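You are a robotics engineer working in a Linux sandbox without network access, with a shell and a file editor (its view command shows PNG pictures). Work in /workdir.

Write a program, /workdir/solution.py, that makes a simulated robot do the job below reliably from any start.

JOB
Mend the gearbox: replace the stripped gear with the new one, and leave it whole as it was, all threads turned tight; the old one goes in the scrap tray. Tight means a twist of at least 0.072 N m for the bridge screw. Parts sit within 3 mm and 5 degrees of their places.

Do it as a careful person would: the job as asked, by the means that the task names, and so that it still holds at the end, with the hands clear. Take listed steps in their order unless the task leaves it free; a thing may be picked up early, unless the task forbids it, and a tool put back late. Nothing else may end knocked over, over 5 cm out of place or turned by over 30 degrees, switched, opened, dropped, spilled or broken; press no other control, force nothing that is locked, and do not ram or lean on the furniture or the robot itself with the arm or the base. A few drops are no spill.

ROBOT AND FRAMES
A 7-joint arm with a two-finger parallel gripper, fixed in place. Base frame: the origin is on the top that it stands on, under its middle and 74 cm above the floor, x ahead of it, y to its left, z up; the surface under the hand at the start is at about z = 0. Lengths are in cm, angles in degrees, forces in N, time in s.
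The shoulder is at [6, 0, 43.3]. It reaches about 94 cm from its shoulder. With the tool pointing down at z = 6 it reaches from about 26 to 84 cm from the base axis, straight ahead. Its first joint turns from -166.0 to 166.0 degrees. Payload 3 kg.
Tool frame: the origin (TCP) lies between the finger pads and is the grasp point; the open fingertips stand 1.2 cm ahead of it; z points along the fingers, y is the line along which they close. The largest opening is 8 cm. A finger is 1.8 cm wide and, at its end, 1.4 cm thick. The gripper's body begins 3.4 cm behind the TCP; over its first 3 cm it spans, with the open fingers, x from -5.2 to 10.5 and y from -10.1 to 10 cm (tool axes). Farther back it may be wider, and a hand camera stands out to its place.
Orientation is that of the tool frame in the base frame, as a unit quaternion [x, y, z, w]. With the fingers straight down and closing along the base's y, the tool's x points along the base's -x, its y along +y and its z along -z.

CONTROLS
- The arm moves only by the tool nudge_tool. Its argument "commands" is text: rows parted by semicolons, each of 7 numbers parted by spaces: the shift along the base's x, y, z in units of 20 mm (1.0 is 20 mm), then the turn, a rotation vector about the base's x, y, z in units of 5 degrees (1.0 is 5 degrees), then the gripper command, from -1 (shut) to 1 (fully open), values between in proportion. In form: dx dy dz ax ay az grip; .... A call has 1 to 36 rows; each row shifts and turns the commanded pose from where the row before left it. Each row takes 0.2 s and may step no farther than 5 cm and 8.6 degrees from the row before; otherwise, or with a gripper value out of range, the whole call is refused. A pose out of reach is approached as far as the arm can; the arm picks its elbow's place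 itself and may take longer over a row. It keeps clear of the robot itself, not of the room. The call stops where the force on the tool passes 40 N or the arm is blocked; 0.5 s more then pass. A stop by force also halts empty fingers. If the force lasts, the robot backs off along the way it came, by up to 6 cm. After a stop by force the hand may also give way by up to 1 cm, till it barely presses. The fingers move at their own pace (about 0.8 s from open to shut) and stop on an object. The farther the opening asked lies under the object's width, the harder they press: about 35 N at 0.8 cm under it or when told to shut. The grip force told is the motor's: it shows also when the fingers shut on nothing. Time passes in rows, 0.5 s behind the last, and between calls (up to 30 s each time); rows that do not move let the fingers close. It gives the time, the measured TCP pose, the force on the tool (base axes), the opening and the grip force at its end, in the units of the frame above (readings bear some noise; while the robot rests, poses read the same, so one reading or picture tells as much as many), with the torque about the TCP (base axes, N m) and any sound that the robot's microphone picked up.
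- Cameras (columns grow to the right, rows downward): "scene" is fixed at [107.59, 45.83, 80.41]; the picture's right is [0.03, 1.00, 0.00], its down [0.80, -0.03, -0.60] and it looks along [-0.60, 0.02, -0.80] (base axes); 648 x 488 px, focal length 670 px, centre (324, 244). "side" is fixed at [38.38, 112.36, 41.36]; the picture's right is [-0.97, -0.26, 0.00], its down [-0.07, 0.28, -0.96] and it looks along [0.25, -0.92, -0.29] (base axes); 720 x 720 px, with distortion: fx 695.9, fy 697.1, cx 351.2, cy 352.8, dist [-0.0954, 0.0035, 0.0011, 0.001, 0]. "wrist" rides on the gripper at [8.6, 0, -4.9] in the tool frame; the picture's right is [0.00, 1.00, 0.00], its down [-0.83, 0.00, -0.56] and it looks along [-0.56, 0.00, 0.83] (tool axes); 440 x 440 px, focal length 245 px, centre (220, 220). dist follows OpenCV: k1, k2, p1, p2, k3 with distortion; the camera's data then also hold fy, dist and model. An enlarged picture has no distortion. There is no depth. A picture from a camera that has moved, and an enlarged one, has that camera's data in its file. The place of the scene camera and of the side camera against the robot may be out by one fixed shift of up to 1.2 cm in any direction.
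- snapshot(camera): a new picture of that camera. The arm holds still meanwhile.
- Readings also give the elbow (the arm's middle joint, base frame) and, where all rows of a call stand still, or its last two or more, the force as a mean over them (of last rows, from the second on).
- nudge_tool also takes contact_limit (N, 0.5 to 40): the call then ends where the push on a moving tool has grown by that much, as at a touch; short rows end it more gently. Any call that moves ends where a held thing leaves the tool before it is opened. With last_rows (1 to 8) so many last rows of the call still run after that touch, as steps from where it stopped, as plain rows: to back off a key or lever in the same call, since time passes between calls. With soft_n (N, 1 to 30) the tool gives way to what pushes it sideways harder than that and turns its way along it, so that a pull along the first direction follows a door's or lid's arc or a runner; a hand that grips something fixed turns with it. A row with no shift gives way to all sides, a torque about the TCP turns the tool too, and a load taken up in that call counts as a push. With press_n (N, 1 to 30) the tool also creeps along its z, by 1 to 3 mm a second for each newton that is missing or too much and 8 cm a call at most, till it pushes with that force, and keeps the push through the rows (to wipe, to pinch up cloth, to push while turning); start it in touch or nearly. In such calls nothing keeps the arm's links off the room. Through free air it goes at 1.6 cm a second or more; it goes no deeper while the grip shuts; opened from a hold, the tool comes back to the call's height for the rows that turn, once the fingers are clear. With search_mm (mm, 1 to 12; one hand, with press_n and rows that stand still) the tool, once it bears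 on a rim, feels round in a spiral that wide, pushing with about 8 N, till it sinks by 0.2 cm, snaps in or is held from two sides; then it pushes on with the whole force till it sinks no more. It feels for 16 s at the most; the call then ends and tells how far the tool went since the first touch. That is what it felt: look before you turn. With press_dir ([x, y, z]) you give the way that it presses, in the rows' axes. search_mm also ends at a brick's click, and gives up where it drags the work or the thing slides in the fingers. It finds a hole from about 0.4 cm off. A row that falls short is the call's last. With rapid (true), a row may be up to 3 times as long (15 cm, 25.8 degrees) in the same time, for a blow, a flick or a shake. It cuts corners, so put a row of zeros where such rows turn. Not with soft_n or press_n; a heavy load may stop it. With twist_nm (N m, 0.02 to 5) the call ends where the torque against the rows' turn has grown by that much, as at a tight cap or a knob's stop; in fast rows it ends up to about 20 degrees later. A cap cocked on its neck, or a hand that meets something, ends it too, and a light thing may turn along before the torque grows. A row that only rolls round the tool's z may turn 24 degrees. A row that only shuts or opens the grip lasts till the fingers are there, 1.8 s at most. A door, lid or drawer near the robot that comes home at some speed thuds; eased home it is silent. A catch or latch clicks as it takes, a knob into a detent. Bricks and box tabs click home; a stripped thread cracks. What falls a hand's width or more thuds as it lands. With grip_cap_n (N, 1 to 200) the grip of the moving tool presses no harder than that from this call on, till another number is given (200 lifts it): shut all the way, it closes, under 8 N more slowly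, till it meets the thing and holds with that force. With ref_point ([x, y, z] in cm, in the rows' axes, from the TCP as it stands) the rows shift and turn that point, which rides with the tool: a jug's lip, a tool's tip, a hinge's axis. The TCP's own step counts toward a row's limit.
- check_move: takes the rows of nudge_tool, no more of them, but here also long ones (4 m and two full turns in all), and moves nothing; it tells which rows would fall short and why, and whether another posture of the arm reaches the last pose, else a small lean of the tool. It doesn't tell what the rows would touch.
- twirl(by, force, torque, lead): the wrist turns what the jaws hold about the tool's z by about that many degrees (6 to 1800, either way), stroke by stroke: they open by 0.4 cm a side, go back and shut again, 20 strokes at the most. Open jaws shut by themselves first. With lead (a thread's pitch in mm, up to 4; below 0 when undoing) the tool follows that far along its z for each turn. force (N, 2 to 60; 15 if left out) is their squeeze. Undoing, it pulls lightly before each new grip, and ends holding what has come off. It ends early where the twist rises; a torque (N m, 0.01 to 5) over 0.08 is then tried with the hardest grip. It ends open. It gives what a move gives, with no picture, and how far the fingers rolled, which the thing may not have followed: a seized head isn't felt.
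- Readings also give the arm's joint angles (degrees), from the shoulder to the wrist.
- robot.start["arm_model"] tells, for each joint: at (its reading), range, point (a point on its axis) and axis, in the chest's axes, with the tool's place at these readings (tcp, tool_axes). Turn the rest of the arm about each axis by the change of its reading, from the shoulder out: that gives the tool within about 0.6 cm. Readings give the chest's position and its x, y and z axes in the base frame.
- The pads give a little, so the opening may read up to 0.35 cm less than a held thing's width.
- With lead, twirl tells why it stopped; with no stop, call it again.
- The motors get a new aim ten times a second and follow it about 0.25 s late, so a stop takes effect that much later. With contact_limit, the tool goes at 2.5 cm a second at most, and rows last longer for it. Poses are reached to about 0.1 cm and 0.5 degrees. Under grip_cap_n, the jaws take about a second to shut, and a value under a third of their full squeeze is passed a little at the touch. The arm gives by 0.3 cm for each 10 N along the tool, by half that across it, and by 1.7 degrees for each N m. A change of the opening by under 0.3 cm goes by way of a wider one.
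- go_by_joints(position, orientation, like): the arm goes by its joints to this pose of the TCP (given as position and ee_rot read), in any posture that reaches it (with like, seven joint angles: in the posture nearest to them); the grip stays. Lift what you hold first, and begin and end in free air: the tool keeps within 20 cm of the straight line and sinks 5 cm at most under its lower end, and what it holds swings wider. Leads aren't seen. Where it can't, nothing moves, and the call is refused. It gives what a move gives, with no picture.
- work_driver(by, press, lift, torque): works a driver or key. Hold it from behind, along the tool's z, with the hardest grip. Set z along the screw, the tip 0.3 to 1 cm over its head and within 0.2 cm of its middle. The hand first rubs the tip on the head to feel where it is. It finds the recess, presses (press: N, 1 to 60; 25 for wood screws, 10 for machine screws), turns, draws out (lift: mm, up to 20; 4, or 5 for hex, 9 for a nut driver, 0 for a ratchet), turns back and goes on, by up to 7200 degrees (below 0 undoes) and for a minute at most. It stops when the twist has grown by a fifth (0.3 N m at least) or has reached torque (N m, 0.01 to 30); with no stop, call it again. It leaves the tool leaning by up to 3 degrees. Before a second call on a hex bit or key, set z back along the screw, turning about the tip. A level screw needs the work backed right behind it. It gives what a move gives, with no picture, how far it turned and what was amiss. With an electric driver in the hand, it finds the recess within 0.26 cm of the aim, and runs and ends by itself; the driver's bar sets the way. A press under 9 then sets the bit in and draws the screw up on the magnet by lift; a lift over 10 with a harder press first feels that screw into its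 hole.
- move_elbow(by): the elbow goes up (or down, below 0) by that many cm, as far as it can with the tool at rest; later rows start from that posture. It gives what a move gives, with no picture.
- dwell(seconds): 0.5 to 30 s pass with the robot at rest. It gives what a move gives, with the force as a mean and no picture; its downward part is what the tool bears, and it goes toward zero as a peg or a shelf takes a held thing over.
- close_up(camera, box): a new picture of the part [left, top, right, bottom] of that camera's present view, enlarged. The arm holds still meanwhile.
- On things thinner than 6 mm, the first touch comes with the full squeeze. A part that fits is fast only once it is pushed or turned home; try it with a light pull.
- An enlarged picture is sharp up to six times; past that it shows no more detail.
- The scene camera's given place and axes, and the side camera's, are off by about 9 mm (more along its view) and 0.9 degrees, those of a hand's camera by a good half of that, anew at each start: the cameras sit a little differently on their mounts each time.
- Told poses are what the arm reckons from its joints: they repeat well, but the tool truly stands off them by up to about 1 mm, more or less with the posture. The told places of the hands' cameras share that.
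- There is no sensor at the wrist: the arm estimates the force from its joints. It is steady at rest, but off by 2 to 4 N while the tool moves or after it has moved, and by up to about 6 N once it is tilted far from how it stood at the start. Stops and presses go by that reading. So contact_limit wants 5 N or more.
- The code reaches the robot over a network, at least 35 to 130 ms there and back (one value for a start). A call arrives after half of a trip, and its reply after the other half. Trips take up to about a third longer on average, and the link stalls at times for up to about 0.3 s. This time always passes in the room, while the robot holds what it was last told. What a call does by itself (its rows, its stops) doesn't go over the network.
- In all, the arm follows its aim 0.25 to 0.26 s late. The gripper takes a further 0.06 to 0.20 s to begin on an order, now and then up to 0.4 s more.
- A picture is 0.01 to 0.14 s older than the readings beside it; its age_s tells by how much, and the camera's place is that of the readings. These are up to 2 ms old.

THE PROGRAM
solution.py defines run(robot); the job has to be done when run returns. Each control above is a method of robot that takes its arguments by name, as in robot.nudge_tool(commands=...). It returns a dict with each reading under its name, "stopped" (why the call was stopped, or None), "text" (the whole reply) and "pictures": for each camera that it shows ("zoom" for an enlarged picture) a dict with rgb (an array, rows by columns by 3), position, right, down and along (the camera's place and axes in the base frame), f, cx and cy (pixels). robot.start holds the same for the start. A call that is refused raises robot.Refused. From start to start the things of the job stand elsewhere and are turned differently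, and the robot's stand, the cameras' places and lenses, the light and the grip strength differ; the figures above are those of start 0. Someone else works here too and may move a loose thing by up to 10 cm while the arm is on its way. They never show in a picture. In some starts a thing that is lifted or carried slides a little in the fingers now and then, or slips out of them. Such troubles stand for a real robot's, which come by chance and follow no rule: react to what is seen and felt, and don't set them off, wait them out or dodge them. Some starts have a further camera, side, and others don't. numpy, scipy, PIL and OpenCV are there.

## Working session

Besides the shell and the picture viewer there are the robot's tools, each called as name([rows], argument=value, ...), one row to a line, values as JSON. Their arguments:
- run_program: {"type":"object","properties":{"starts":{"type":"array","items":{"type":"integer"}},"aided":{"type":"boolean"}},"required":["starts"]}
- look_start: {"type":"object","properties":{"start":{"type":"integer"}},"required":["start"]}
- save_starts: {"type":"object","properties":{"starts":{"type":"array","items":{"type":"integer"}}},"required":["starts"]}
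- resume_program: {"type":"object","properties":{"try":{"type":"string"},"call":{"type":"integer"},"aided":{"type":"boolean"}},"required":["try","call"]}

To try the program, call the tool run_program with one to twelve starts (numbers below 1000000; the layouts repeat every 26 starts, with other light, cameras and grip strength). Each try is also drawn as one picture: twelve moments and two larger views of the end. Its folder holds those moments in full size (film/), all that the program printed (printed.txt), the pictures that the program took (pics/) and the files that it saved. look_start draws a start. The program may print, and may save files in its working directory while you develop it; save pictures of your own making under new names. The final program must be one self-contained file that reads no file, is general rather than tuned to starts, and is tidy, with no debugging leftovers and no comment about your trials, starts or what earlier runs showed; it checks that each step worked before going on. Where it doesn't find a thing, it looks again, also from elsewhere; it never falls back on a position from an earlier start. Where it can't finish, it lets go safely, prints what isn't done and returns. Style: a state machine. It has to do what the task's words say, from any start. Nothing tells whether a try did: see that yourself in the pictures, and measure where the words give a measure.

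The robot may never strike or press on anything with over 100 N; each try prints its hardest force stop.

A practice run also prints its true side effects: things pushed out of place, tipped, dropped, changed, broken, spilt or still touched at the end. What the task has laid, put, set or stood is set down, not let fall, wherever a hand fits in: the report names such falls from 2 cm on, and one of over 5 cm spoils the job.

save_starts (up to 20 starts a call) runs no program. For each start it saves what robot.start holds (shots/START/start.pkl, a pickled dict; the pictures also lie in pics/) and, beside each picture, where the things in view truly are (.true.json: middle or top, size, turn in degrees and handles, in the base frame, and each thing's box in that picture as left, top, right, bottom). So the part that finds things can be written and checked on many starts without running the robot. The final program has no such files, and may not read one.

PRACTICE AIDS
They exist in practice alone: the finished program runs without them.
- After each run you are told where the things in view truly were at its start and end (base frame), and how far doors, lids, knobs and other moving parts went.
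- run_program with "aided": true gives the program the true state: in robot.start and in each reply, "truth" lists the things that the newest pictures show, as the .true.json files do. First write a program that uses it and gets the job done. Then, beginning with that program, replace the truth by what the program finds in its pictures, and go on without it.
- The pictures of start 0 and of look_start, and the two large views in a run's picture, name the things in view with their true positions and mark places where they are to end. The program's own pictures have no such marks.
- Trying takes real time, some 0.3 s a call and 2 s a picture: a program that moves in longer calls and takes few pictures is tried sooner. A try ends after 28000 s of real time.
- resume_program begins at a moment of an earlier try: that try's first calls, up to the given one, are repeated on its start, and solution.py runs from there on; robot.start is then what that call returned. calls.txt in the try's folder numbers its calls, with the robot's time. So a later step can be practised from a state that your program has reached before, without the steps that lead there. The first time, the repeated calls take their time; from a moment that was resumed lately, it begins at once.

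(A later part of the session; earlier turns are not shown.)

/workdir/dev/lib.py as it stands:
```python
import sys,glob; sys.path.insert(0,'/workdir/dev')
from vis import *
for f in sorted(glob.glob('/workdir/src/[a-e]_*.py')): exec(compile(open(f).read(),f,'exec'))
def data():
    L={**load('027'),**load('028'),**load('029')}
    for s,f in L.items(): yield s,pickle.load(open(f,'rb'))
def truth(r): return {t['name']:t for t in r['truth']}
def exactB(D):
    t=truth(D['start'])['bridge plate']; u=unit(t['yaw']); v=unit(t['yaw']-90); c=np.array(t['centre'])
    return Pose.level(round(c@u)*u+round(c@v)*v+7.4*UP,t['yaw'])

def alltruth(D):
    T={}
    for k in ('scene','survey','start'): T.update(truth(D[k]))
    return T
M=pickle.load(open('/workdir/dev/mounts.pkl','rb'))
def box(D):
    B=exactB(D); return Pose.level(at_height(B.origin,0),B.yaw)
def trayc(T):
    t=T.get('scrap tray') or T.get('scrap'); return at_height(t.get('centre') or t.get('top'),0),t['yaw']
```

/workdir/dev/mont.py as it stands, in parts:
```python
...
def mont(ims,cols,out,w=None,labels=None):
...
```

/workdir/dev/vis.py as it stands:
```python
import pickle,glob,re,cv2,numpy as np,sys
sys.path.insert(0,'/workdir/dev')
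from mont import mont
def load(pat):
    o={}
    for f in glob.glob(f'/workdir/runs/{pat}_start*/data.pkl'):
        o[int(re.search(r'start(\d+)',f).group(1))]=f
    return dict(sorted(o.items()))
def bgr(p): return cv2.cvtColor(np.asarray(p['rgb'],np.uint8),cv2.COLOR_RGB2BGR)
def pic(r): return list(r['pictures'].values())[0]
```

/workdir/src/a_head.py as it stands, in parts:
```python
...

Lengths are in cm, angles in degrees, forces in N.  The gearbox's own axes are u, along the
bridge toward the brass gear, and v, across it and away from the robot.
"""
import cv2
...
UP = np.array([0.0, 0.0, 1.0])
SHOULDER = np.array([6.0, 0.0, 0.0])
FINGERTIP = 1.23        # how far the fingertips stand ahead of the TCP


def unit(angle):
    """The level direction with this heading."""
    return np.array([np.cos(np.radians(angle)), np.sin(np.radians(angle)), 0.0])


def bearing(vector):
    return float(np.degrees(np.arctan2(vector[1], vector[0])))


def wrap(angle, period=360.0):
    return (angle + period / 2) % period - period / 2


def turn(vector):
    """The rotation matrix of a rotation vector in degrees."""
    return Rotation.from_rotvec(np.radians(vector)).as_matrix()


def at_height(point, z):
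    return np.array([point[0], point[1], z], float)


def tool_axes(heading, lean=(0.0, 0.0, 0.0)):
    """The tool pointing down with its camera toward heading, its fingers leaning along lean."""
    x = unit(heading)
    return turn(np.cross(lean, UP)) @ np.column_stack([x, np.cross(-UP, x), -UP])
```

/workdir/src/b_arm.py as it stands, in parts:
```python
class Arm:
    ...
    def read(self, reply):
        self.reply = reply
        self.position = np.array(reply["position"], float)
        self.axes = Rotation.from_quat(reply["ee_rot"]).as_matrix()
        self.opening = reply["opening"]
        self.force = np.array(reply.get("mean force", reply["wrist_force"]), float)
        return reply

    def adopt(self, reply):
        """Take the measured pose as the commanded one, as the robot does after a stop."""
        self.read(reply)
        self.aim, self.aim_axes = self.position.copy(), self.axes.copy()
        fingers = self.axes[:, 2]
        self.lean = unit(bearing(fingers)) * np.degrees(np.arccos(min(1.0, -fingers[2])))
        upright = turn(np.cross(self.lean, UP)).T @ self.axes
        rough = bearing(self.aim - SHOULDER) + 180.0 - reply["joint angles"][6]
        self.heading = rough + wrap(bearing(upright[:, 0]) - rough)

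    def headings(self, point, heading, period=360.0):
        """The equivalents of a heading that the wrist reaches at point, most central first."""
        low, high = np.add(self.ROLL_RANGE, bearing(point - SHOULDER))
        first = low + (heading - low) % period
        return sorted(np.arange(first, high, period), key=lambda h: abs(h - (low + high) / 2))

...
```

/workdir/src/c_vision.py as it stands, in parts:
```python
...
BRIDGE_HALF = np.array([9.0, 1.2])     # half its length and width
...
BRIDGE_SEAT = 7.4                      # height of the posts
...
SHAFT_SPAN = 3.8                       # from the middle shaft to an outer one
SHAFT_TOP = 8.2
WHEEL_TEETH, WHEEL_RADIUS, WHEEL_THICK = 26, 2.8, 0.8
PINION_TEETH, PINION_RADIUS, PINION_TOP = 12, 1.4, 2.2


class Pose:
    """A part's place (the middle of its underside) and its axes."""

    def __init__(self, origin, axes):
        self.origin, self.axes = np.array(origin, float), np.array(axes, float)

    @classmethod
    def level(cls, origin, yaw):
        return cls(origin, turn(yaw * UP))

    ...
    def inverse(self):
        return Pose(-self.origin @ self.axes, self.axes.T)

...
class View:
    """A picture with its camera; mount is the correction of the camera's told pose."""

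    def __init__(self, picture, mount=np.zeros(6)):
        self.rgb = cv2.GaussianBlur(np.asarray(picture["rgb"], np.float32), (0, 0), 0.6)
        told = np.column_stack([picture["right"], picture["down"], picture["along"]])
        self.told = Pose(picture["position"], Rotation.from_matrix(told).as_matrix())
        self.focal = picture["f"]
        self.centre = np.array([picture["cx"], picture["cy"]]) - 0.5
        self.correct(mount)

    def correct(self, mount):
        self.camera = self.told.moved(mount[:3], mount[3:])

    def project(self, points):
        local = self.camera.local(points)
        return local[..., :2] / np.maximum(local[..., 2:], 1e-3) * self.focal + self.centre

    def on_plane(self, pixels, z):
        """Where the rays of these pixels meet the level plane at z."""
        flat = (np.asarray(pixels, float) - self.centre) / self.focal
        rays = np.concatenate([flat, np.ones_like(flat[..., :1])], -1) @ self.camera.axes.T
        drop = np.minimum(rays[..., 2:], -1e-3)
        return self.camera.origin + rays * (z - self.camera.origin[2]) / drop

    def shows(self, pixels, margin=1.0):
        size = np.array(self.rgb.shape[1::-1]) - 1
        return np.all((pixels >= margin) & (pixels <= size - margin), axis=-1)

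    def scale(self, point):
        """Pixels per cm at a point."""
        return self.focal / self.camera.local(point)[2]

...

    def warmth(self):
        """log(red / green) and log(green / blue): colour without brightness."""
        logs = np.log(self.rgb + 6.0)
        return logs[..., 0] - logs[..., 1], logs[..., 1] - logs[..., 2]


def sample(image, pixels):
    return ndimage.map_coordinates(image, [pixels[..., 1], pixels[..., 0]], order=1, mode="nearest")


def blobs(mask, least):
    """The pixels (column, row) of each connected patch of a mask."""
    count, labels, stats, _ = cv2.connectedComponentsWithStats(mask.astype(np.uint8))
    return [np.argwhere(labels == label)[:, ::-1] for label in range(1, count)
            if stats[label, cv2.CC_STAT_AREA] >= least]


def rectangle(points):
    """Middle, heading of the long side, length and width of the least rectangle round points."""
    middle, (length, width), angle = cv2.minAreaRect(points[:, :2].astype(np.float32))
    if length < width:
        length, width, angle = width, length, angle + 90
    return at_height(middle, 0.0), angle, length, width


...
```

View /workdir/dev/m1.png

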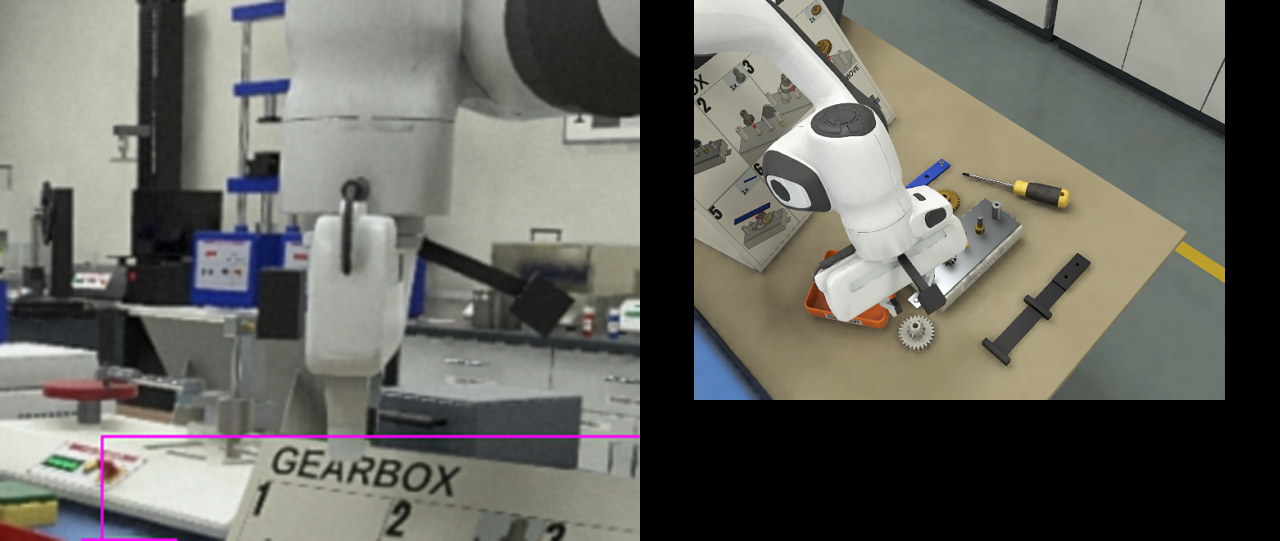

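```bash
cd /workdir && cat > src/d_table.py <<'E'
# ---------------------------------------------------------------- the table and the gears

def disc(radius, cell):
    steps = np.arange(-round(radius / cell), round(radius / cell) + 1) * cell
    return steps[:, None] + 1j * steps[None]


def box_points(xs, ys, z):
    """Points about 1 cm apart over a level rectangle."""
    across = [np.linspace(low, high, int(np.ceil(high - low)) + 1) for low, high in (xs, ys)]
    return np.array([[x, y, z] for x in across[0] for y in across[1]])


class TableMap:
    """The table round the gearbox as one view shows it, in cells along the gearbox's axes."""

    CELL = 0.25
    X, Y = np.meshgrid(np.arange(-44.0, 44.0, CELL), np.arange(-34.0, 34.0, CELL), indexing="ij")

    def __init__(self, view, gearbox, table=None):
        self.view, self.gearbox = view, gearbox
        self.points = gearbox(np.stack([self.X, self.Y, 0 * self.X], -1))
        self.seen = view.shows(view.project(self.points))
        self.housing = self.within(HOUSING_HALF)
        self.table = np.zeros(3)
        if table is None:
            cells = self.colours(0.0)[:, self.seen & self.within((26, 19))]
            table = np.median(cells[:, np.abs(cells[1] - np.median(cells[1])) < 0.08], axis=1)
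        self.table = table

    def within(self, half):
        return (np.abs(self.X) <= half[0]) & (np.abs(self.Y) <= half[1])

    def colours(self, z):
        """Redness, yellowness and brightness, against the table's, of what lies at height z."""
        pixels = self.view.project(self.points + z * UP)
        return np.array([sample(image, pixels) - table
                         for image, table in zip(self.view.tints(), self.table)])

    def at(self, layer, points):
        """A layer's values under points of the base frame."""
        local = self.gearbox.local(points)
        return sample(layer, (local[..., 1::-1] - [self.Y[0, 0], self.X[0, 0]]) / self.CELL)

    def distance(self, mask):
        """Each cell's distance from a mask or from the map's rim."""
        return ndimage.distance_transform_edt(np.pad(~mask, 1))[1:-1, 1:-1] * self.CELL

    def taken(self):
        """The cells that are not seen to be bare table."""
        red, yellow, bright = self.colours(0.0)
        lines = np.abs(bright - cv2.medianBlur(bright.astype(np.float32), 5)) > 0.1
        odd = (np.abs(red) > 0.06) | (np.abs(yellow) > 0.085) | (np.abs(bright + 0.15) > 0.5) | lines
        labels, _ = ndimage.label(odd, np.ones((3, 3)))
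        return (odd & (np.bincount(labels.ravel())[labels] > 5)) | ~self.seen

    def spot_gears(self, gear, z):
        """Where round patches of this gear's colour lie at height z, the best match first."""
        colours = self.colours(z + WHEEL_THICK)
        low, high = np.array(gear.colour).T[..., None, None]
        mask = (np.all((colours > low) & (colours < high), axis=0) & self.seen).astype(np.float32)
        radius = np.abs(disc(4.5, self.CELL))
        face, ring = radius < 2.3, (radius > 3.3) & (radius < 4.5)
        score = cv2.filter2D(mask, -1, face / face.sum() - ring / ring.sum())
        found = []
        while score.max() > 0.45 and len(found) < 3:
            best = self.points[np.unravel_index(np.argmax(score), score.shape)]
            score[np.linalg.norm(self.points - best, axis=-1) < 5.0] = 0.0
            found.append(best + z * UP)
        return found

    def spot_tray(self):
        """The pose of the orange tray, or None."""
        red, yellow, _ = self.colours(TRAY_HEIGHT)
        mask = ndimage.binary_opening((red > 0.35) & (yellow > 0.15) & self.seen, np.ones((3, 3)))
        for cells in sorted(blobs(mask, 600), key=len, reverse=True):
            middle, yaw, length, width = rectangle(self.points[cells[:, 1], cells[:, 0]])
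            if abs(length - TRAY_SIZE[0]) + abs(width - TRAY_SIZE[1]) < 3.0:
                return Pose.level(middle, yaw)
        return None


def find_teeth(view, middle, count, radius, contrast, reach):
    """Look for a level ring of teeth with these tips within reach of middle.

    Gives its middle, the heading of one tooth, and how clearly (0 to 1) the teeth stand out.
    """
    cell = 0.04
    kernel, flat = disc(radius, cell), disc(radius + reach, cell)
    ring = (np.abs(kernel) > radius - 0.38) & (np.abs(kernel) < radius - 0.08)
    points = middle + np.stack([flat.real, flat.imag, 0 * flat.real], -1)
    image = sum(weight * tint for weight, tint in zip(contrast, view.tints()))
    patch = sample(image, view.project(points)).astype(float)

    def mean(values, weights):
        edge = len(kernel) // 2
        return cv2.filter2D(values, -1, weights * ring / ring.sum())[edge:-edge, edge:-edge]

    wave = np.exp(1j * count * np.angle(kernel))
    match = mean(patch, wave.real) + 1j * mean(patch, wave.imag)
    best = np.unravel_index(np.argmax(np.abs(match)), match.shape)
    peak = np.maximum(np.abs(match) - 0.9 * np.abs(match[best]), 0.0)
    offset = (np.array(ndimage.center_of_mass(peak)) - len(match) // 2) * cell
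    spread = np.sqrt(2 * max(mean(patch ** 2, 1.0)[best] - mean(patch, 1.0)[best] ** 2, 1e-4))
    return (middle + at_height(offset, 0.0), np.degrees(np.angle(match[best])) / count,
            2 * np.abs(match[best]) / spread)


E
python3 - <<'E'
import re
p='/workdir/src/c_vision.py'; s=open(p).read()
s=s.replace('''    def warmth(self):
        """log(red / green) and log(green / blue): colour without brightness."""
        logs = np.log(self.rgb + 6.0)
        return logs[..., 0] - logs[..., 1], logs[..., 1] - logs[..., 2]
''','''    def tints(self):
        """Redness, yellowness and brightness, as logarithms."""
        red, green, blue = np.moveaxis(np.log(self.rgb + 6.0), -1, 0)
        return (cv2.GaussianBlur(red - green, (0, 0), 0.8), cv2.GaussianBlur(green - blue, (0, 0), 0.8),
                np.log(self.rgb.mean(-1) + 6.0))
''')
s=s.replace('''PINION_TEETH, PINION_RADIUS, PINION_TOP = 12, 1.4, 2.2
''','''PINION_TEETH, PINION_RADIUS, PINION_TOP = 12, 1.4, 2.2
HOUSING_HALF, HOUSING_TOP = (10.0, 4.5), 4.1
TRAY_SIZE, TRAY_HEIGHT, TRAY_FLOOR = (13.0, 11.0), 2.8, 0.4
''')
open(p,'w').write(s)
E
cat > dev/t6.py <<'E'
from lib import *
import time,types
W=types.SimpleNamespace(colour=((-0.12,-0.02),(-0.24,-0.08),(-0.45,0.8)))
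ims=[];lab=[]
for s,D in data():
    G=box(D); t0=time.time()
    m=TableMap(View(pic(D['survey']),M[s]),G)
    T=alltruth(D); N=at_height(T['new gear']['centre'],0); Tr,ty=trayc(T)
    g=m.spot_gears(W,0.0); tr=m.spot_tray(); tk=m.taken(); t1=time.time()
    v=View(pic(D['new']),M[s])
    c,ph,q=find_teeth(v,g[0]+0.8*UP,26,2.8,(0,-2,1),2.0)
    c2,ph2,q2=find_teeth(v,c+1.4*UP,12,1.4,(0,0,1),0.2)
    y=T['new gear']['yaw']
    print(s,len(g),(g[0]-N)[:2].round(1),'tray',None if tr is None else ((tr.origin-Tr)[:2].round(1),round(wrap(tr.yaw-ty,180))),(c-N)[:2].round(2),round(wrap(ph-y,360/26),1),round(q,2),(c2-c)[:2].round(2),round(wrap(ph2-y,30),1),round(q2,2),round(t1-t0,1),round(time.time()-t1,1))
    ims.append(cv2.cvtColor((~tk*255).astype(np.uint8).T[:,::-1].copy(),cv2.COLOR_GRAY2BGR)); lab.append(s)
mont(ims,6,'dev/m1.png',250,lab)
E
python3 dev/t6.py
```

```text
0 3 [ 0.5 -0.2] tray (array([-0.1,  0.1]), 1) [ 0.07 -0.1 ] -6.9 0.78 [0. 0.] 1.0 0.87 0.1 0.0
1 3 [ 0.5 -0. ] tray (array([-0.,  0.]), 1) [-0.02 -0.03] -6.6 0.77 [-0. -0.] 1.6 0.83 0.1 0.0
2 3 [ 0.6 -0.3] tray (array([-0.1,  0.3]), 0) [ 0.21 -0.04] 6.8 0.89 [ 0.   -0.01] -1.6 0.78 0.1 0.0
3 3 [0.2 0.1] tray (array([-0.3,  0.5]), 0) [-0.05  0.24] 6.8 0.76 [ 0.   -0.01] -1.5 0.73 0.1 0.0
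4 3 [-0.5 -0.3] tray (array([-0.5,  0.2]), 1) [0.06 0.03] -6.6 0.75 [ 0.   -0.02] -1.0 0.65 0.1 0.0
5 3 [-0.1 -0.4] tray (array([-0.5,  0.2]), 0) [0.2  0.05] 6.7 0.84 [0.   0.02] 0.9 0.62 0.1 0.0
6 3 [ 0.3 -0.1] tray (array([-0.2,  0.1]), 0) [ 0.07 -0.01] 6.7 0.71 [-0. -0.] -0.0 0.92 0.1 0.0
7 3 [-0.4 -0.3] tray (array([-0.5,  0.3]), 0) [0.07 0.13] 6.4 0.69 [-0. -0.] -1.1 0.78 0.1 0.0
8 3 [0.3 0.1] tray (array([-0.4,  0.3]), -1) [-0.12  0.16] 6.9 0.9 [0.   0.01] 1.3 0.82 0.1 0.0
9 3 [-0.2 -0.5] tray (array([-0.3,  0.2]), 0) [-0.08 -0.08] -6.9 0.83 [ 0.02 -0.01] -1.2 0.6 0.1 0.0
10 3 [-0.3 -0.2] tray (array([-0.1,  0.5]), 0) [-0.09  0.25] -6.2 0.76 [ 0.01 -0.01] -0.2 0.65 0.1 0.0
11 3 [ 0.3 -0. ] tray (array([-0.2,  0.3]), 0) [-0.09 -0.03] 6.9 0.79 [0.01 0.  ] 1.4 0.85 0.1 0.0
12 3 [-0.2 -0.2] tray (array([-0.5,  0.3]), 0) [0.1 0.2] -6.8 0.64 [ 0.   -0.02] -0.2 0.49 0.1 0.0
13 3 [0.2 0.4] tray (array([-0.7,  0.1]), 0) [-0.19 -0.06] 6.9 0.85 [ 0.01 -0.02] -1.1 0.58 0.1 0.0
14 3 [ 0.4 -0.3] tray (array([-0.1,  0.2]), 0) [-0.01 -0.13] 6.9 0.88 [ 0.01 -0.  ] 0.2 0.95 0.1 0.0
15 3 [ 0.  -0.6] tray (array([-0.4, -0.2]), 0) [0.1  0.06] -6.3 0.87 [-0.    0.02] 1.8 0.74 0.1 0.0
16 3 [-0.4  0. ] tray (array([-0.4,  0.1]), 0) [ 0.11 -0.08] 6.8 0.85 [ 0.02 -0.01] -1.3 0.65 0.1 0.0
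17 3 [ 0.4 -0.2] tray (array([-0.4,  0.3]), 0) [ 0.05 -0.13] -6.8 0.76 [ 0.   -0.02] -1.2 0.7 0.1 0.0
18 3 [0.3 0. ] tray (array([-0.4,  0.2]), 0) [0.02 0.09] -6.9 0.82 [ 0.01 -0.01] -1.1 0.61 0.1 0.0
19 3 [0.5 0. ] tray (array([-0.1,  0.4]), 1) [0.07 0.11] -6.7 0.9 [ 0.01 -0.  ] 0.4 1.05 0.1 0.0
20 3 [-0.2 -0.4] tray (array([-0.2,  0.3]), 1) [0.04 0.05] 6.6 0.74 [-0.    0.01] 0.7 0.67 0.1 0.0
21 3 [ 0.6 -0.1] tray (array([-0.4, -0.2]), 1) [-0.   -0.16] -6.9 0.9 [0.01 0.  ] 1.3 0.65 0.1 0.0
22 3 [-0.5 -0.1] tray (array([-0.2,  0.2]), 0) [-0.01 -0.1 ] -6.7 0.68 [-0.   -0.01] -0.4 0.88 0.1 0.0
23 3 [ 0.  -0.1] tray (array([-0.9,  0.4]), 0) [-0.15 -0.02] 6.1 0.8 [-0.    0.01] 0.7 0.77 0.1 0.0
24 3 [ 0.4 -0.3] tray (array([-0.4,  0. ]), -1) [ 0.14 -0.29] 6.7 0.89 [0.03 0.03] 0.8 0.6 0.1 0.0
25 3 [-0.1 -0.3] tray (array([-0.4,  0.4]), 0) [0.08 0.18] -6.8 0.74 [ 0.   -0.02] -1.0 0.68 0.1 0.0
```

View /workdir/dev/m1.png

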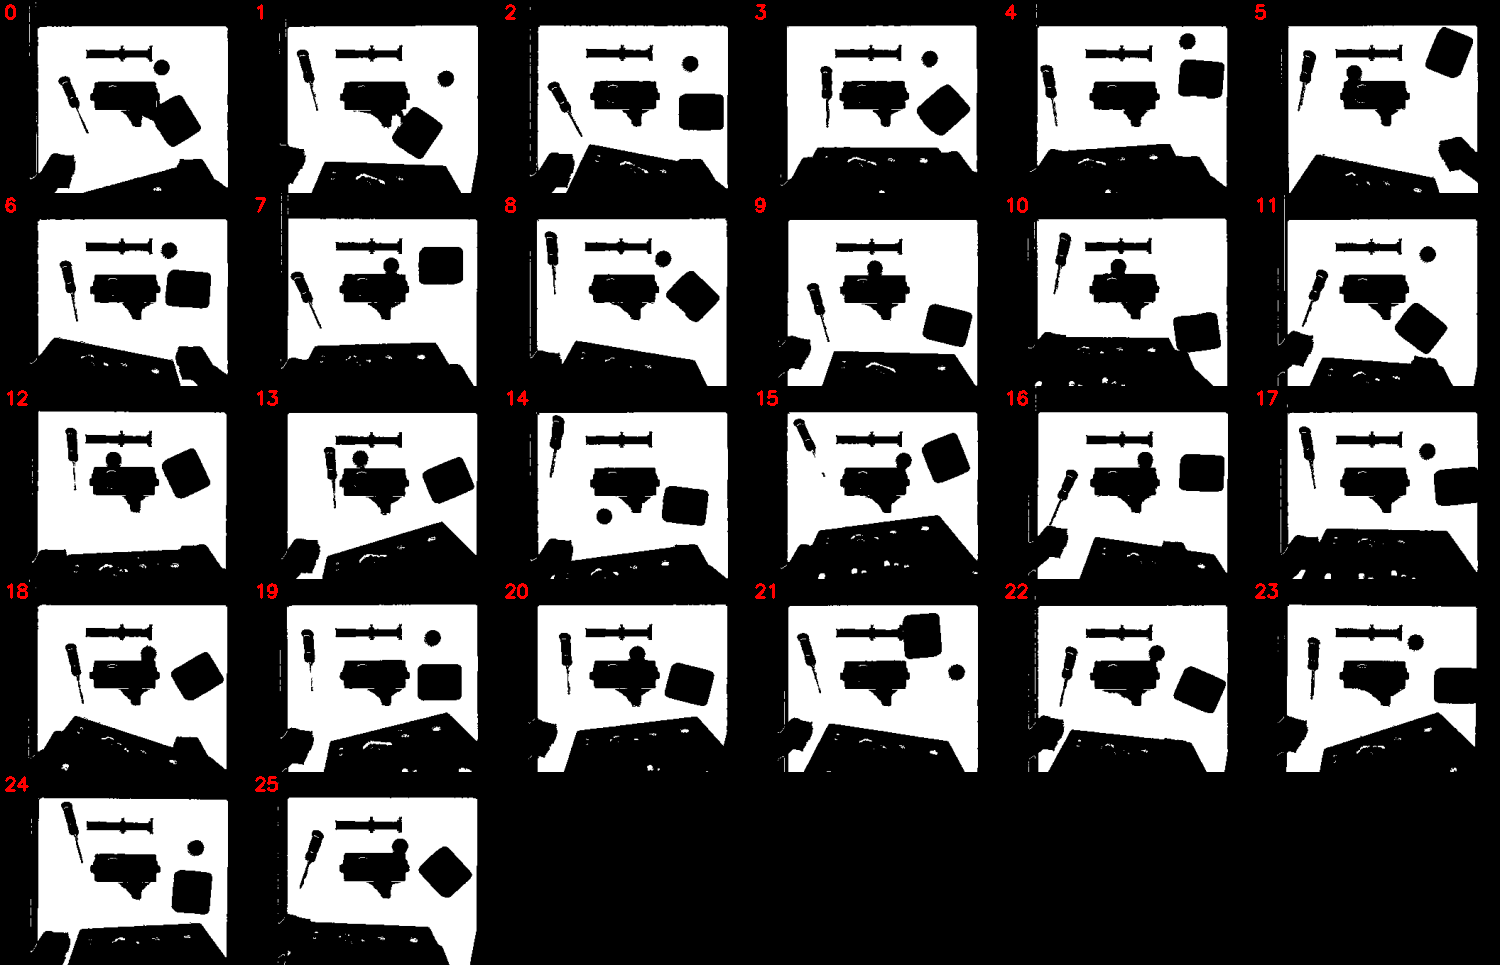

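```bash
cd /workdir && python3 - <<'E'
p='src/a_head.py'; s=open(p).read()
s=s.replace('''The gearbox's own axes are u, along the
bridge toward the brass gear, and v, across it and away from the robot.
''','''The gearbox's own frame has its origin on
the table under the middle shaft and its x along the bridge, toward the brass gear.
''')
s=s.rstrip('\n')+'''


def attitude(axes):
    """The heading and the lean that give these tool axes."""
    fingers = axes[:, 2]
    lean = unit(bearing(fingers)) * np.degrees(np.arccos(min(1.0, -fingers[2])))
    return bearing((turn(np.cross(lean, UP)).T @ axes)[:, 0]), lean


def reach(point):
    return float(np.hypot(*(point - SHOULDER)[:2]))


def lean_to_reach(point):
    """How far the fingers have to lean outward to get at a point near the table."""
    return float(np.clip(2.2 * (reach(point) - 75.0), 0.0, 30.0))


'''
open(p,'w').write(s)
p='src/b_arm.py'; s=open(p).read()
s=s.replace('''        fingers = self.axes[:, 2]
        self.lean = unit(bearing(fingers)) * np.degrees(np.arccos(min(1.0, -fingers[2])))
        upright = turn(np.cross(self.lean, UP)).T @ self.axes
        rough = bearing(self.aim - SHOULDER) + 180.0 - reply["joint angles"][6]
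        self.heading = rough + wrap(bearing(upright[:, 0]) - rough)
''','''        heading, self.lean = attitude(self.axes)
        rough = bearing(self.aim - SHOULDER) + 180.0 - reply["joint angles"][6]
        self.heading = rough + wrap(heading - rough)

    @property
    def pose(self):
        return Pose(self.position, self.axes)
''')
open(p,'w').write(s)

p='src/c_vision.py'; s=open(p).read()
s=s.replace('''    """A picture with its camera; mount is the correction of the camera's told pose."""

    def __init__(self, picture, mount=np.zeros(6)):
''','''    """A picture with its camera, whose told pose is corrected by mount (in its own axes) and by
    shift (in the base frame)."""

    def __init__(self, picture, mount=np.zeros(6), shift=np.zeros(3)):
''').replace('Pose(picture["position"], Rotation','Pose(picture["position"] + shift, Rotation')
s=s.replace('''class Pose:''','''class Part:
    """A loose part: how high above its underside the fingertips take it, how wide it is there,
    its seat in the gearbox, and its tints against the table's (ranges, and what shows its teeth)."""

    def __init__(self, name, tip, width, seat, colour=None, contrast=None):
        self.name, self.tip, self.width, self.seat = name, tip, width, np.array(seat, float)
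        self.colour, self.contrast = colour, contrast


BRIDGE = Part("bridge", 0.1, 2.35, (0, 0, BRIDGE_SEAT))
BRASS = Part("brass gear", 0.97, 2.16, (SHAFT_SPAN, 0, 5.3),
             colour=((0.04, 0.3), (0.22, 0.9), (-1.2, 0.6)), contrast=(0, 1, 0))
OLD = Part("stripped gear", 2.3, 1.5, (0, 0, 4.2))
NEW = Part("new gear", 2.3, 1.5, (0, 0, 4.2),
           colour=((-0.12, -0.02), (-0.24, -0.08), (-0.45, 0.8)), contrast=(0, -2, 1))


class Pose:''')
s=s.replace('''def sample(image, pixels):''','''class Eye:
    """The wrist camera."""

    def __init__(self, robot, arm):
        self.robot, self.arm = robot, arm
        self.mount, self.shift = np.zeros(6), np.zeros(3)
        self.wide = View(robot.start["pictures"]["wrist"])
        self.place = arm.pose.inverse() @ self.wide.told

    def look(self, middle=None, radius=None):
        """The whole view, or an enlarged one of a ball."""
        size = len(self.wide.rgb)
        corner, side = np.zeros(2), size
        if middle is not None:
            self.wide.told = self.arm.pose @ self.place
            self.wide.correct(self.mount)
            side = min(size, 2.4 * radius * self.wide.scale(middle))
            corner = np.clip(self.wide.project(middle) - side / 2, 0, size - side)
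        box = [int(value) for value in (*corner, *(corner + side))]
        return View(self.robot.close_up(camera="wrist", box=box)["pictures"]["zoom"],
                    self.mount, self.shift)


def sample(image, pixels):''')
open(p,'w').write(s)

p='src/d_table.py'; s=open(p).read()
a=s.index('class TableMap'); b=s.index('def find_teeth')
s=s[:a]+'''HAND = np.concatenate([box_points((-2.6, 2.6), (-10.2, 10.2), -3.4),      # its underside
                       box_points((-5.4, -2.6), (-3.0, 3.0), -5.0),
                       box_points((2.6, 11.0), (-2.0, 2.0), -5.0)])


def grip_pose(part, place, heading, slant=0.0):
    """The tool's pose for a part standing at place, the fingers leaning toward the camera by slant."""
    axes = tool_axes(heading, slant * unit(heading))
    tips = place + (part.tip + FINGER_WIDTH / 2 * np.sin(np.radians(slant))) * UP
    return Pose(tips - FINGERTIP * axes[:, 2], axes)


class TableMap:
    """The table round the gearbox as a view from above shows it, in cells along the gearbox's axes."""

    CELL = 0.25
    X, Y = np.meshgrid(np.arange(-44.0, 44.0, CELL), np.arange(-34.0, 34.0, CELL), indexing="ij")

    def __init__(self, view, gearbox):
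        self.view, self.gearbox = view, gearbox
        self.points = gearbox(np.stack([self.X, self.Y, 0 * self.X], -1))
        self.seen = view.shows(view.project(self.points))
        self.table = np.zeros(3)
        cells = self.colours(0.0)[:, self.seen & self.within(26.0, 19.0)]
        self.table = np.median(cells[:, np.abs(cells[1] - np.median(cells[1])) < 0.08], axis=1)
        taken = self.taken()
        self.room = self.distance(taken)
        self.inland = self.distance(self.distance(~taken) > 7.5) - 7.5
        self.heights = np.max([LITTER_HEIGHT * (self.room < 1.0),
                               HOUSING_TOP * self.within(*np.add(HOUSING_HALF, 1.0)),
                               (BRASS.seat[2] + WHEEL_THICK) * self.within(7.5, WHEEL_RADIUS + 1.0),
                               SHAFT_TOP * self.within(*(BRIDGE_HALF + 1.0))], axis=0)

    def within(self, half_length, half_width):
        return (np.abs(self.X) <= half_length) & (np.abs(self.Y) <= half_width)

    def distance(self, mask):
        return ndimage.distance_transform_edt(~mask) * self.CELL

    def at(self, layer, points):
        """A layer's values under points of the base frame."""
        local = self.gearbox.local(points)
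        return sample(layer, (local[..., 1::-1] - [self.Y[0, 0], self.X[0, 0]]) / self.CELL)

    def colours(self, z):
        """Redness, yellowness and brightness, against the table's, of what lies at height z."""
        pixels = self.view.project(self.points + z * UP)
        return np.array([sample(image, pixels) - table
                         for image, table in zip(self.view.tints(), self.table)])

    def taken(self):
        """The cells that are not seen to be bare table."""
        red, yellow, bright = self.colours(0.0)
        lines = np.abs(bright - cv2.medianBlur(bright.astype(np.float32), 5)) > 0.1
        odd = (np.abs(red) > 0.06) | (np.abs(yellow) > 0.085) | (np.abs(bright + 0.15) > 0.5) | lines
        labels, _ = ndimage.label(odd, np.ones((3, 3)))
        return (odd & (np.bincount(labels.ravel())[labels] > 5)) | ~self.seen

    def crowding(self, points):
        """How badly the hand's points come near the things on the table or reach beyond it."""
        low = np.maximum(self.at(self.heights, points) + 0.7 - points[..., 2], 0.0)
        beyond = np.clip(1.5 - self.at(self.inland, points), 0.0, 3.0)
        return low.sum(-1) + 0.1 * beyond.sum(-1)

    def parking(self, part, headings):
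        """The best free place to set a part down, and the tool's heading there; or None."""
        if part is BRIDGE:
            outline = box_points((-BRIDGE_HALF[0], BRIDGE_HALF[0]), (-BRIDGE_HALF[1], BRIDGE_HALF[1]), 0)
        else:
            outline = np.array([WHEEL_RADIUS * unit(angle) for angle in range(0, 360, 20)])
        outline = np.concatenate([outline, box_points((-1, 1), (-3.5, 3.5), 0)])
        places = self.points[(self.room > 3.5) & (self.inland > 5.0)][::23]
        places = places[[40.0 < reach(place) < 73.0 for place in places]]
        best = (np.inf, None)
        for heading in headings if len(places) else []:
            tool = grip_pose(part, np.zeros(3), heading)
            room = self.at(self.room, places[:, None] + tool(outline)).min(1)
            cost = (2 * np.maximum(3.0 - room, 0.0) + self.crowding(places[:, None] + tool(HAND))
                    + 0.3 * np.maximum(9.0 - self.at(self.inland, places), 0.0)
                    + 0.03 * np.linalg.norm(places - self.gearbox.origin, axis=1)
                    + 0.002 * abs(heading - headings[0]) + np.where(room > 0.8, 0.0, np.inf))
            if cost.min() < best[0]:
                best = (cost.min(), (places[np.argmin(cost)], heading))
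        return best[1]

    def spot_gears(self, gear, z):
        """Where round patches of this gear's colour lie at height z, the best match first."""
        colours = self.colours(z + WHEEL_THICK)
        low, high = np.array(gear.colour).T[..., None, None]
        mask = (np.all((colours > low) & (colours < high), axis=0) & self.seen).astype(np.float32)
        radius = np.abs(disc(4.5, self.CELL))
        face, ring = radius < 2.3, (radius > 3.3) & (radius < 4.5)
        score = cv2.filter2D(mask, -1, face / face.sum() - ring / ring.sum()) * (self.inland > 1.0)
        found = []
        while score.max() > 0.45 and len(found) < 3:
            best = self.points[np.unravel_index(np.argmax(score), score.shape)]
            score[np.linalg.norm(self.points - best, axis=-1) < 5.0] = 0.0
            found.append(best + z * UP)
        return found


def spot_tray(view):
    """The pose of the orange tray, or None."""
    red, yellow, _ = view.tints()
    mask = ndimage.binary_opening((red > 0.42) & (yellow > 0.3), np.ones((3, 3)))
    for pixels in sorted(blobs(mask, 400), key=len, reverse=True):
        middle, yaw, length, width = rectangle(view.on_plane(pixels, TRAY_HEIGHT))
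        if abs(length - TRAY_SIZE[0]) + abs(width - TRAY_SIZE[1]) < 3.0:
            return Pose.level(middle, yaw)
    return None


'''+s[b:]
open(p,'w').write(s)
p='src/c_vision.py'; s=open(p).read()
s=s.replace('''HOUSING_HALF, HOUSING_TOP = (10.0, 4.5), 4.1
''','''HOUSING_HALF, HOUSING_TOP = (10.0, 4.5), 4.1
LITTER_HEIGHT = 3.2                    # of the other things that lie on the table
''')
open(p,'w').write(s)
p='src/a_head.py'; s=open(p).read()
s=s.replace('''FINGERTIP = 1.23        # how far the fingertips stand ahead of the TCP
''','''FINGERTIP = 1.23        # how far the fingertips stand ahead of the TCP
FINGER_WIDTH = 1.8
''')
open(p,'w').write(s)
E
cat > dev/t7.py <<'E'
from lib import *
import time,types
ims=[];lab=[]
for s,D in data():
    G=box(D); t0=time.time()
    v=View(pic(D['survey']),M[s]); m=TableMap(v,G)
    T=alltruth(D); N=at_height(T['new gear']['centre'],0); Tr,ty=trayc(T)
    g=m.spot_gears(NEW,0.0); tr=spot_tray(v)
    phi=bearing(G.origin-SHOULDER)
    hs=sorted(np.arange(phi+100,phi+360,10),key=lambda h:abs(h-G.yaw-180))
    pb=m.parking(BRIDGE,hs)
    im=bgr(pic(D['survey'])).copy()
    def draw(P,c):
        for p in v.project(P): cv2.circle(im,(int(p[0]),int(p[1])),1,c,-1)
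    tool=grip_pose(BRIDGE,*pb); H=tool(HAND); H[:,2]=0; draw(H[::2],(0,200,0))
    bp=Pose.level(pb[0],pb[1])(box_points((-9,9),(-1.2,1.2),0)); draw(bp,(255,0,0))
    l=Pose.level(pb[0],pb[1]).local(m.points); occ=(np.abs(l[...,0])<9)&(np.abs(l[...,1])<1.2)
    m.room=np.minimum(m.room,m.distance(occ))
    pg=m.parking(BRASS,hs); draw(pg[0]+np.array([2.8*unit(a) for a in range(0,360,10)]),(0,0,255))
    print(s,len(g),round(np.linalg.norm(g[0]-N),1),round(np.linalg.norm(tr.origin-Tr),1),'crowd',round(m.crowding(tool(HAND)),1),round(m.at(m.room,bp).min(),1),round(m.crowding(grip_pose(BRASS,*pg)(HAND)),1),round(time.time()-t0,1),end=' | ')
    ims.append(im[20:380]); lab.append(s)
mont(ims,7,'dev/m1.png',260,lab)
E
python3 dev/t7.py
```

```text
0 3 0.6 0.1 crowd 0.0 0.0 0.0 0.5 | 1 3 0.5 0.1 crowd 0.0 0.0 0.0 0.4 | 2 3 0.7 0.4 crowd 0.0 0.0 0.0 0.4 | 3 3 0.2 0.6 crowd 0.3 0.0 0.0 0.3 | 4 3 0.6 0.6 crowd 0.0 0.0 0.0 0.5 | 5 3 0.4 0.5 crowd 0.0 0.0 0.0 0.8 | 6 3 0.3 0.2 crowd 0.0 0.0 0.0 0.4 | 7 3 0.5 0.5 crowd 0.0 0.0 0.0 0.4 | 8 3 0.3 0.5 crowd 0.0 0.0 0.0 0.5 | 9 3 0.6 0.4 crowd 0.5 0.0 0.0 0.3 | 10 3 0.4 0.5 crowd 0.0 0.0 0.0 0.5 | 11 3 0.3 0.4 crowd 0.0 0.0 0.0 0.4 | 12 3 0.3 0.6 crowd 0.0 0.0 0.0 0.6 | 13 3 0.4 0.7 crowd 0.0 0.0 0.0 0.3 | 14 3 0.5 0.2 crowd 0.0 0.0 0.0 0.4 | 15 3 0.6 0.4 crowd 0.0 0.0 0.0 0.3 | 16 3 0.4 0.4 crowd 0.0 0.0 0.0 0.4 | 17 3 0.4 0.4 crowd 0.0 0.0 0.2 0.3 | 18 3 0.3 0.5 crowd 0.0 0.0 0.0 0.4 | 19 3 0.5 0.4 crowd 0.0 0.0 0.0 0.4 | 20 3 0.5 0.4 crowd 0.0 0.0 0.0 0.3 | 21 3 0.6 0.5 crowd 0.0 0.0 0.0 0.6 | 22 3 0.6 0.3 crowd 0.9 0.0 0.0 0.4 | 23 3 0.1 0.9 crowd 0.0 0.0 0.0 0.4 | 24 3 0.5 0.4 crowd 0.0 0.0 0.0 0.4 | 25 3 0.3 0.6 crowd 0.0 0.0 0.0 0.5 | 
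```

View /workdir/dev/m1.png

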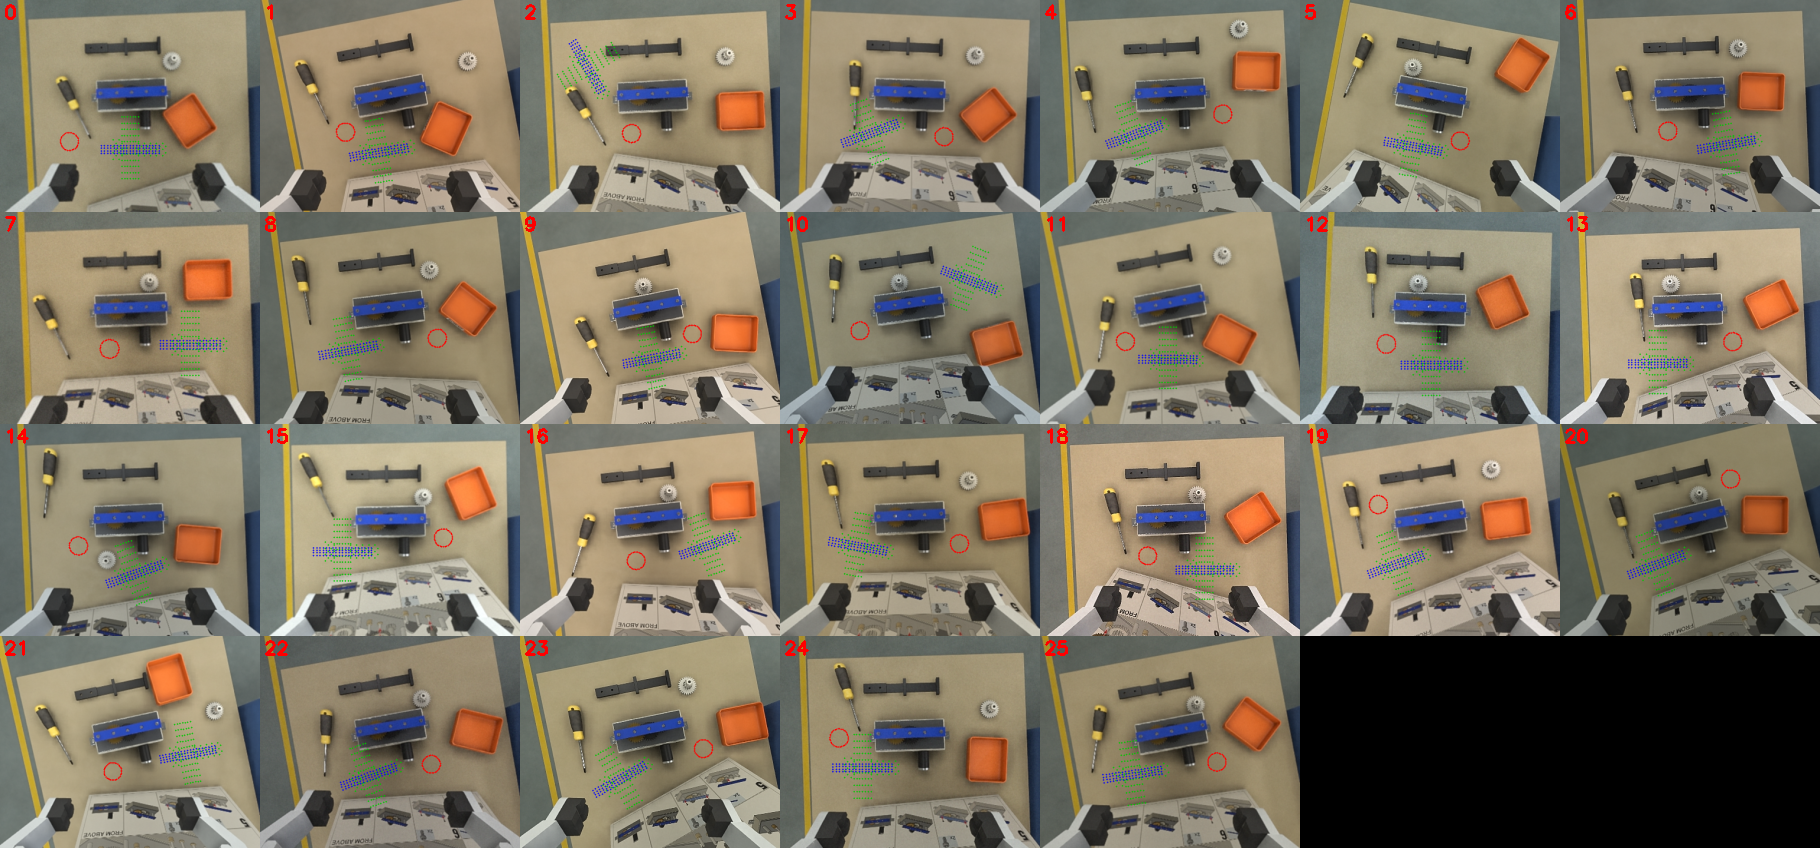

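```bash
cd /workdir && python3 - <<'E'
p='src/d_table.py'; s=open(p).read()
s=s.replace('''        labels, _ = ndimage.label(odd, np.ones((3, 3)))
        return (odd & (np.bincount(labels.ravel())[labels] > 5)) | ~self.seen
''','''        return ~without_specks(~without_specks(odd, 6) & self.seen, 800)
''')
s=s.replace('''def box_points(''','''def without_specks(mask, least):
    labels, _ = ndimage.label(mask, np.ones((3, 3)))
    return mask & (np.bincount(labels.ravel())[labels] >= least)


def box_points(''')
open(p,'w').write(s)
E
python3 dev/t7.py
```

```text
0 3 0.6 0.1 crowd 0.0 0.0 0.0 0.5 | 1 1 0.5 0.1 crowd 0.0 0.0 0.0 0.4 | 2 3 0.7 0.4 crowd 0.0 0.0 0.1 0.4 | 3 1 0.2 0.6 crowd 0.0 0.0 0.0 0.4 | 4 2 0.6 0.6 crowd 0.0 0.0 0.0 0.5 | 5 3 0.4 0.5 crowd 0.0 0.0 0.0 0.8 | 6 2 0.3 0.2 crowd 0.0 0.0 0.1 0.4 | 7 1 0.5 0.5 crowd 0.0 0.0 0.0 0.4 | 8 1 0.3 0.5 crowd 0.0 0.0 0.0 0.5 | 9 1 0.6 0.4 crowd 0.1 0.0 0.0 0.3 | 10 2 0.4 0.5 crowd 0.0 0.0 0.0 0.5 | 11 2 0.3 0.4 crowd 0.1 0.0 0.0 0.4 | 12 1 0.3 0.6 crowd 0.0 0.0 0.0 0.6 | 13 2 0.4 0.7 crowd 0.0 0.0 0.0 0.4 | 14 3 0.5 0.2 crowd 0.0 0.0 0.0 0.4 | 15 1 0.6 0.4 crowd 0.0 0.0 0.0 0.4 | 16 1 0.4 0.4 crowd 0.0 0.0 0.0 0.5 | 17 1 0.4 0.4 crowd 0.0 0.0 0.0 0.3 | 18 2 0.3 0.5 crowd 0.6 0.0 0.0 0.3 | 19 1 0.5 0.4 crowd 0.0 0.0 0.0 0.3 | 20 1 0.5 0.4 crowd 0.0 0.0 0.0 0.3 | 21 2 0.6 0.5 crowd 0.0 0.0 0.0 0.5 | 22 2 0.6 0.3 crowd 0.4 0.0 0.0 0.4 | 23 1 0.1 0.9 crowd 0.0 0.0 0.0 0.3 | 24 2 0.5 0.4 crowd 0.0 0.0 0.0 0.4 | 25 1 0.3 0.6 crowd 0.3 0.0 0.0 0.5 | 
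```

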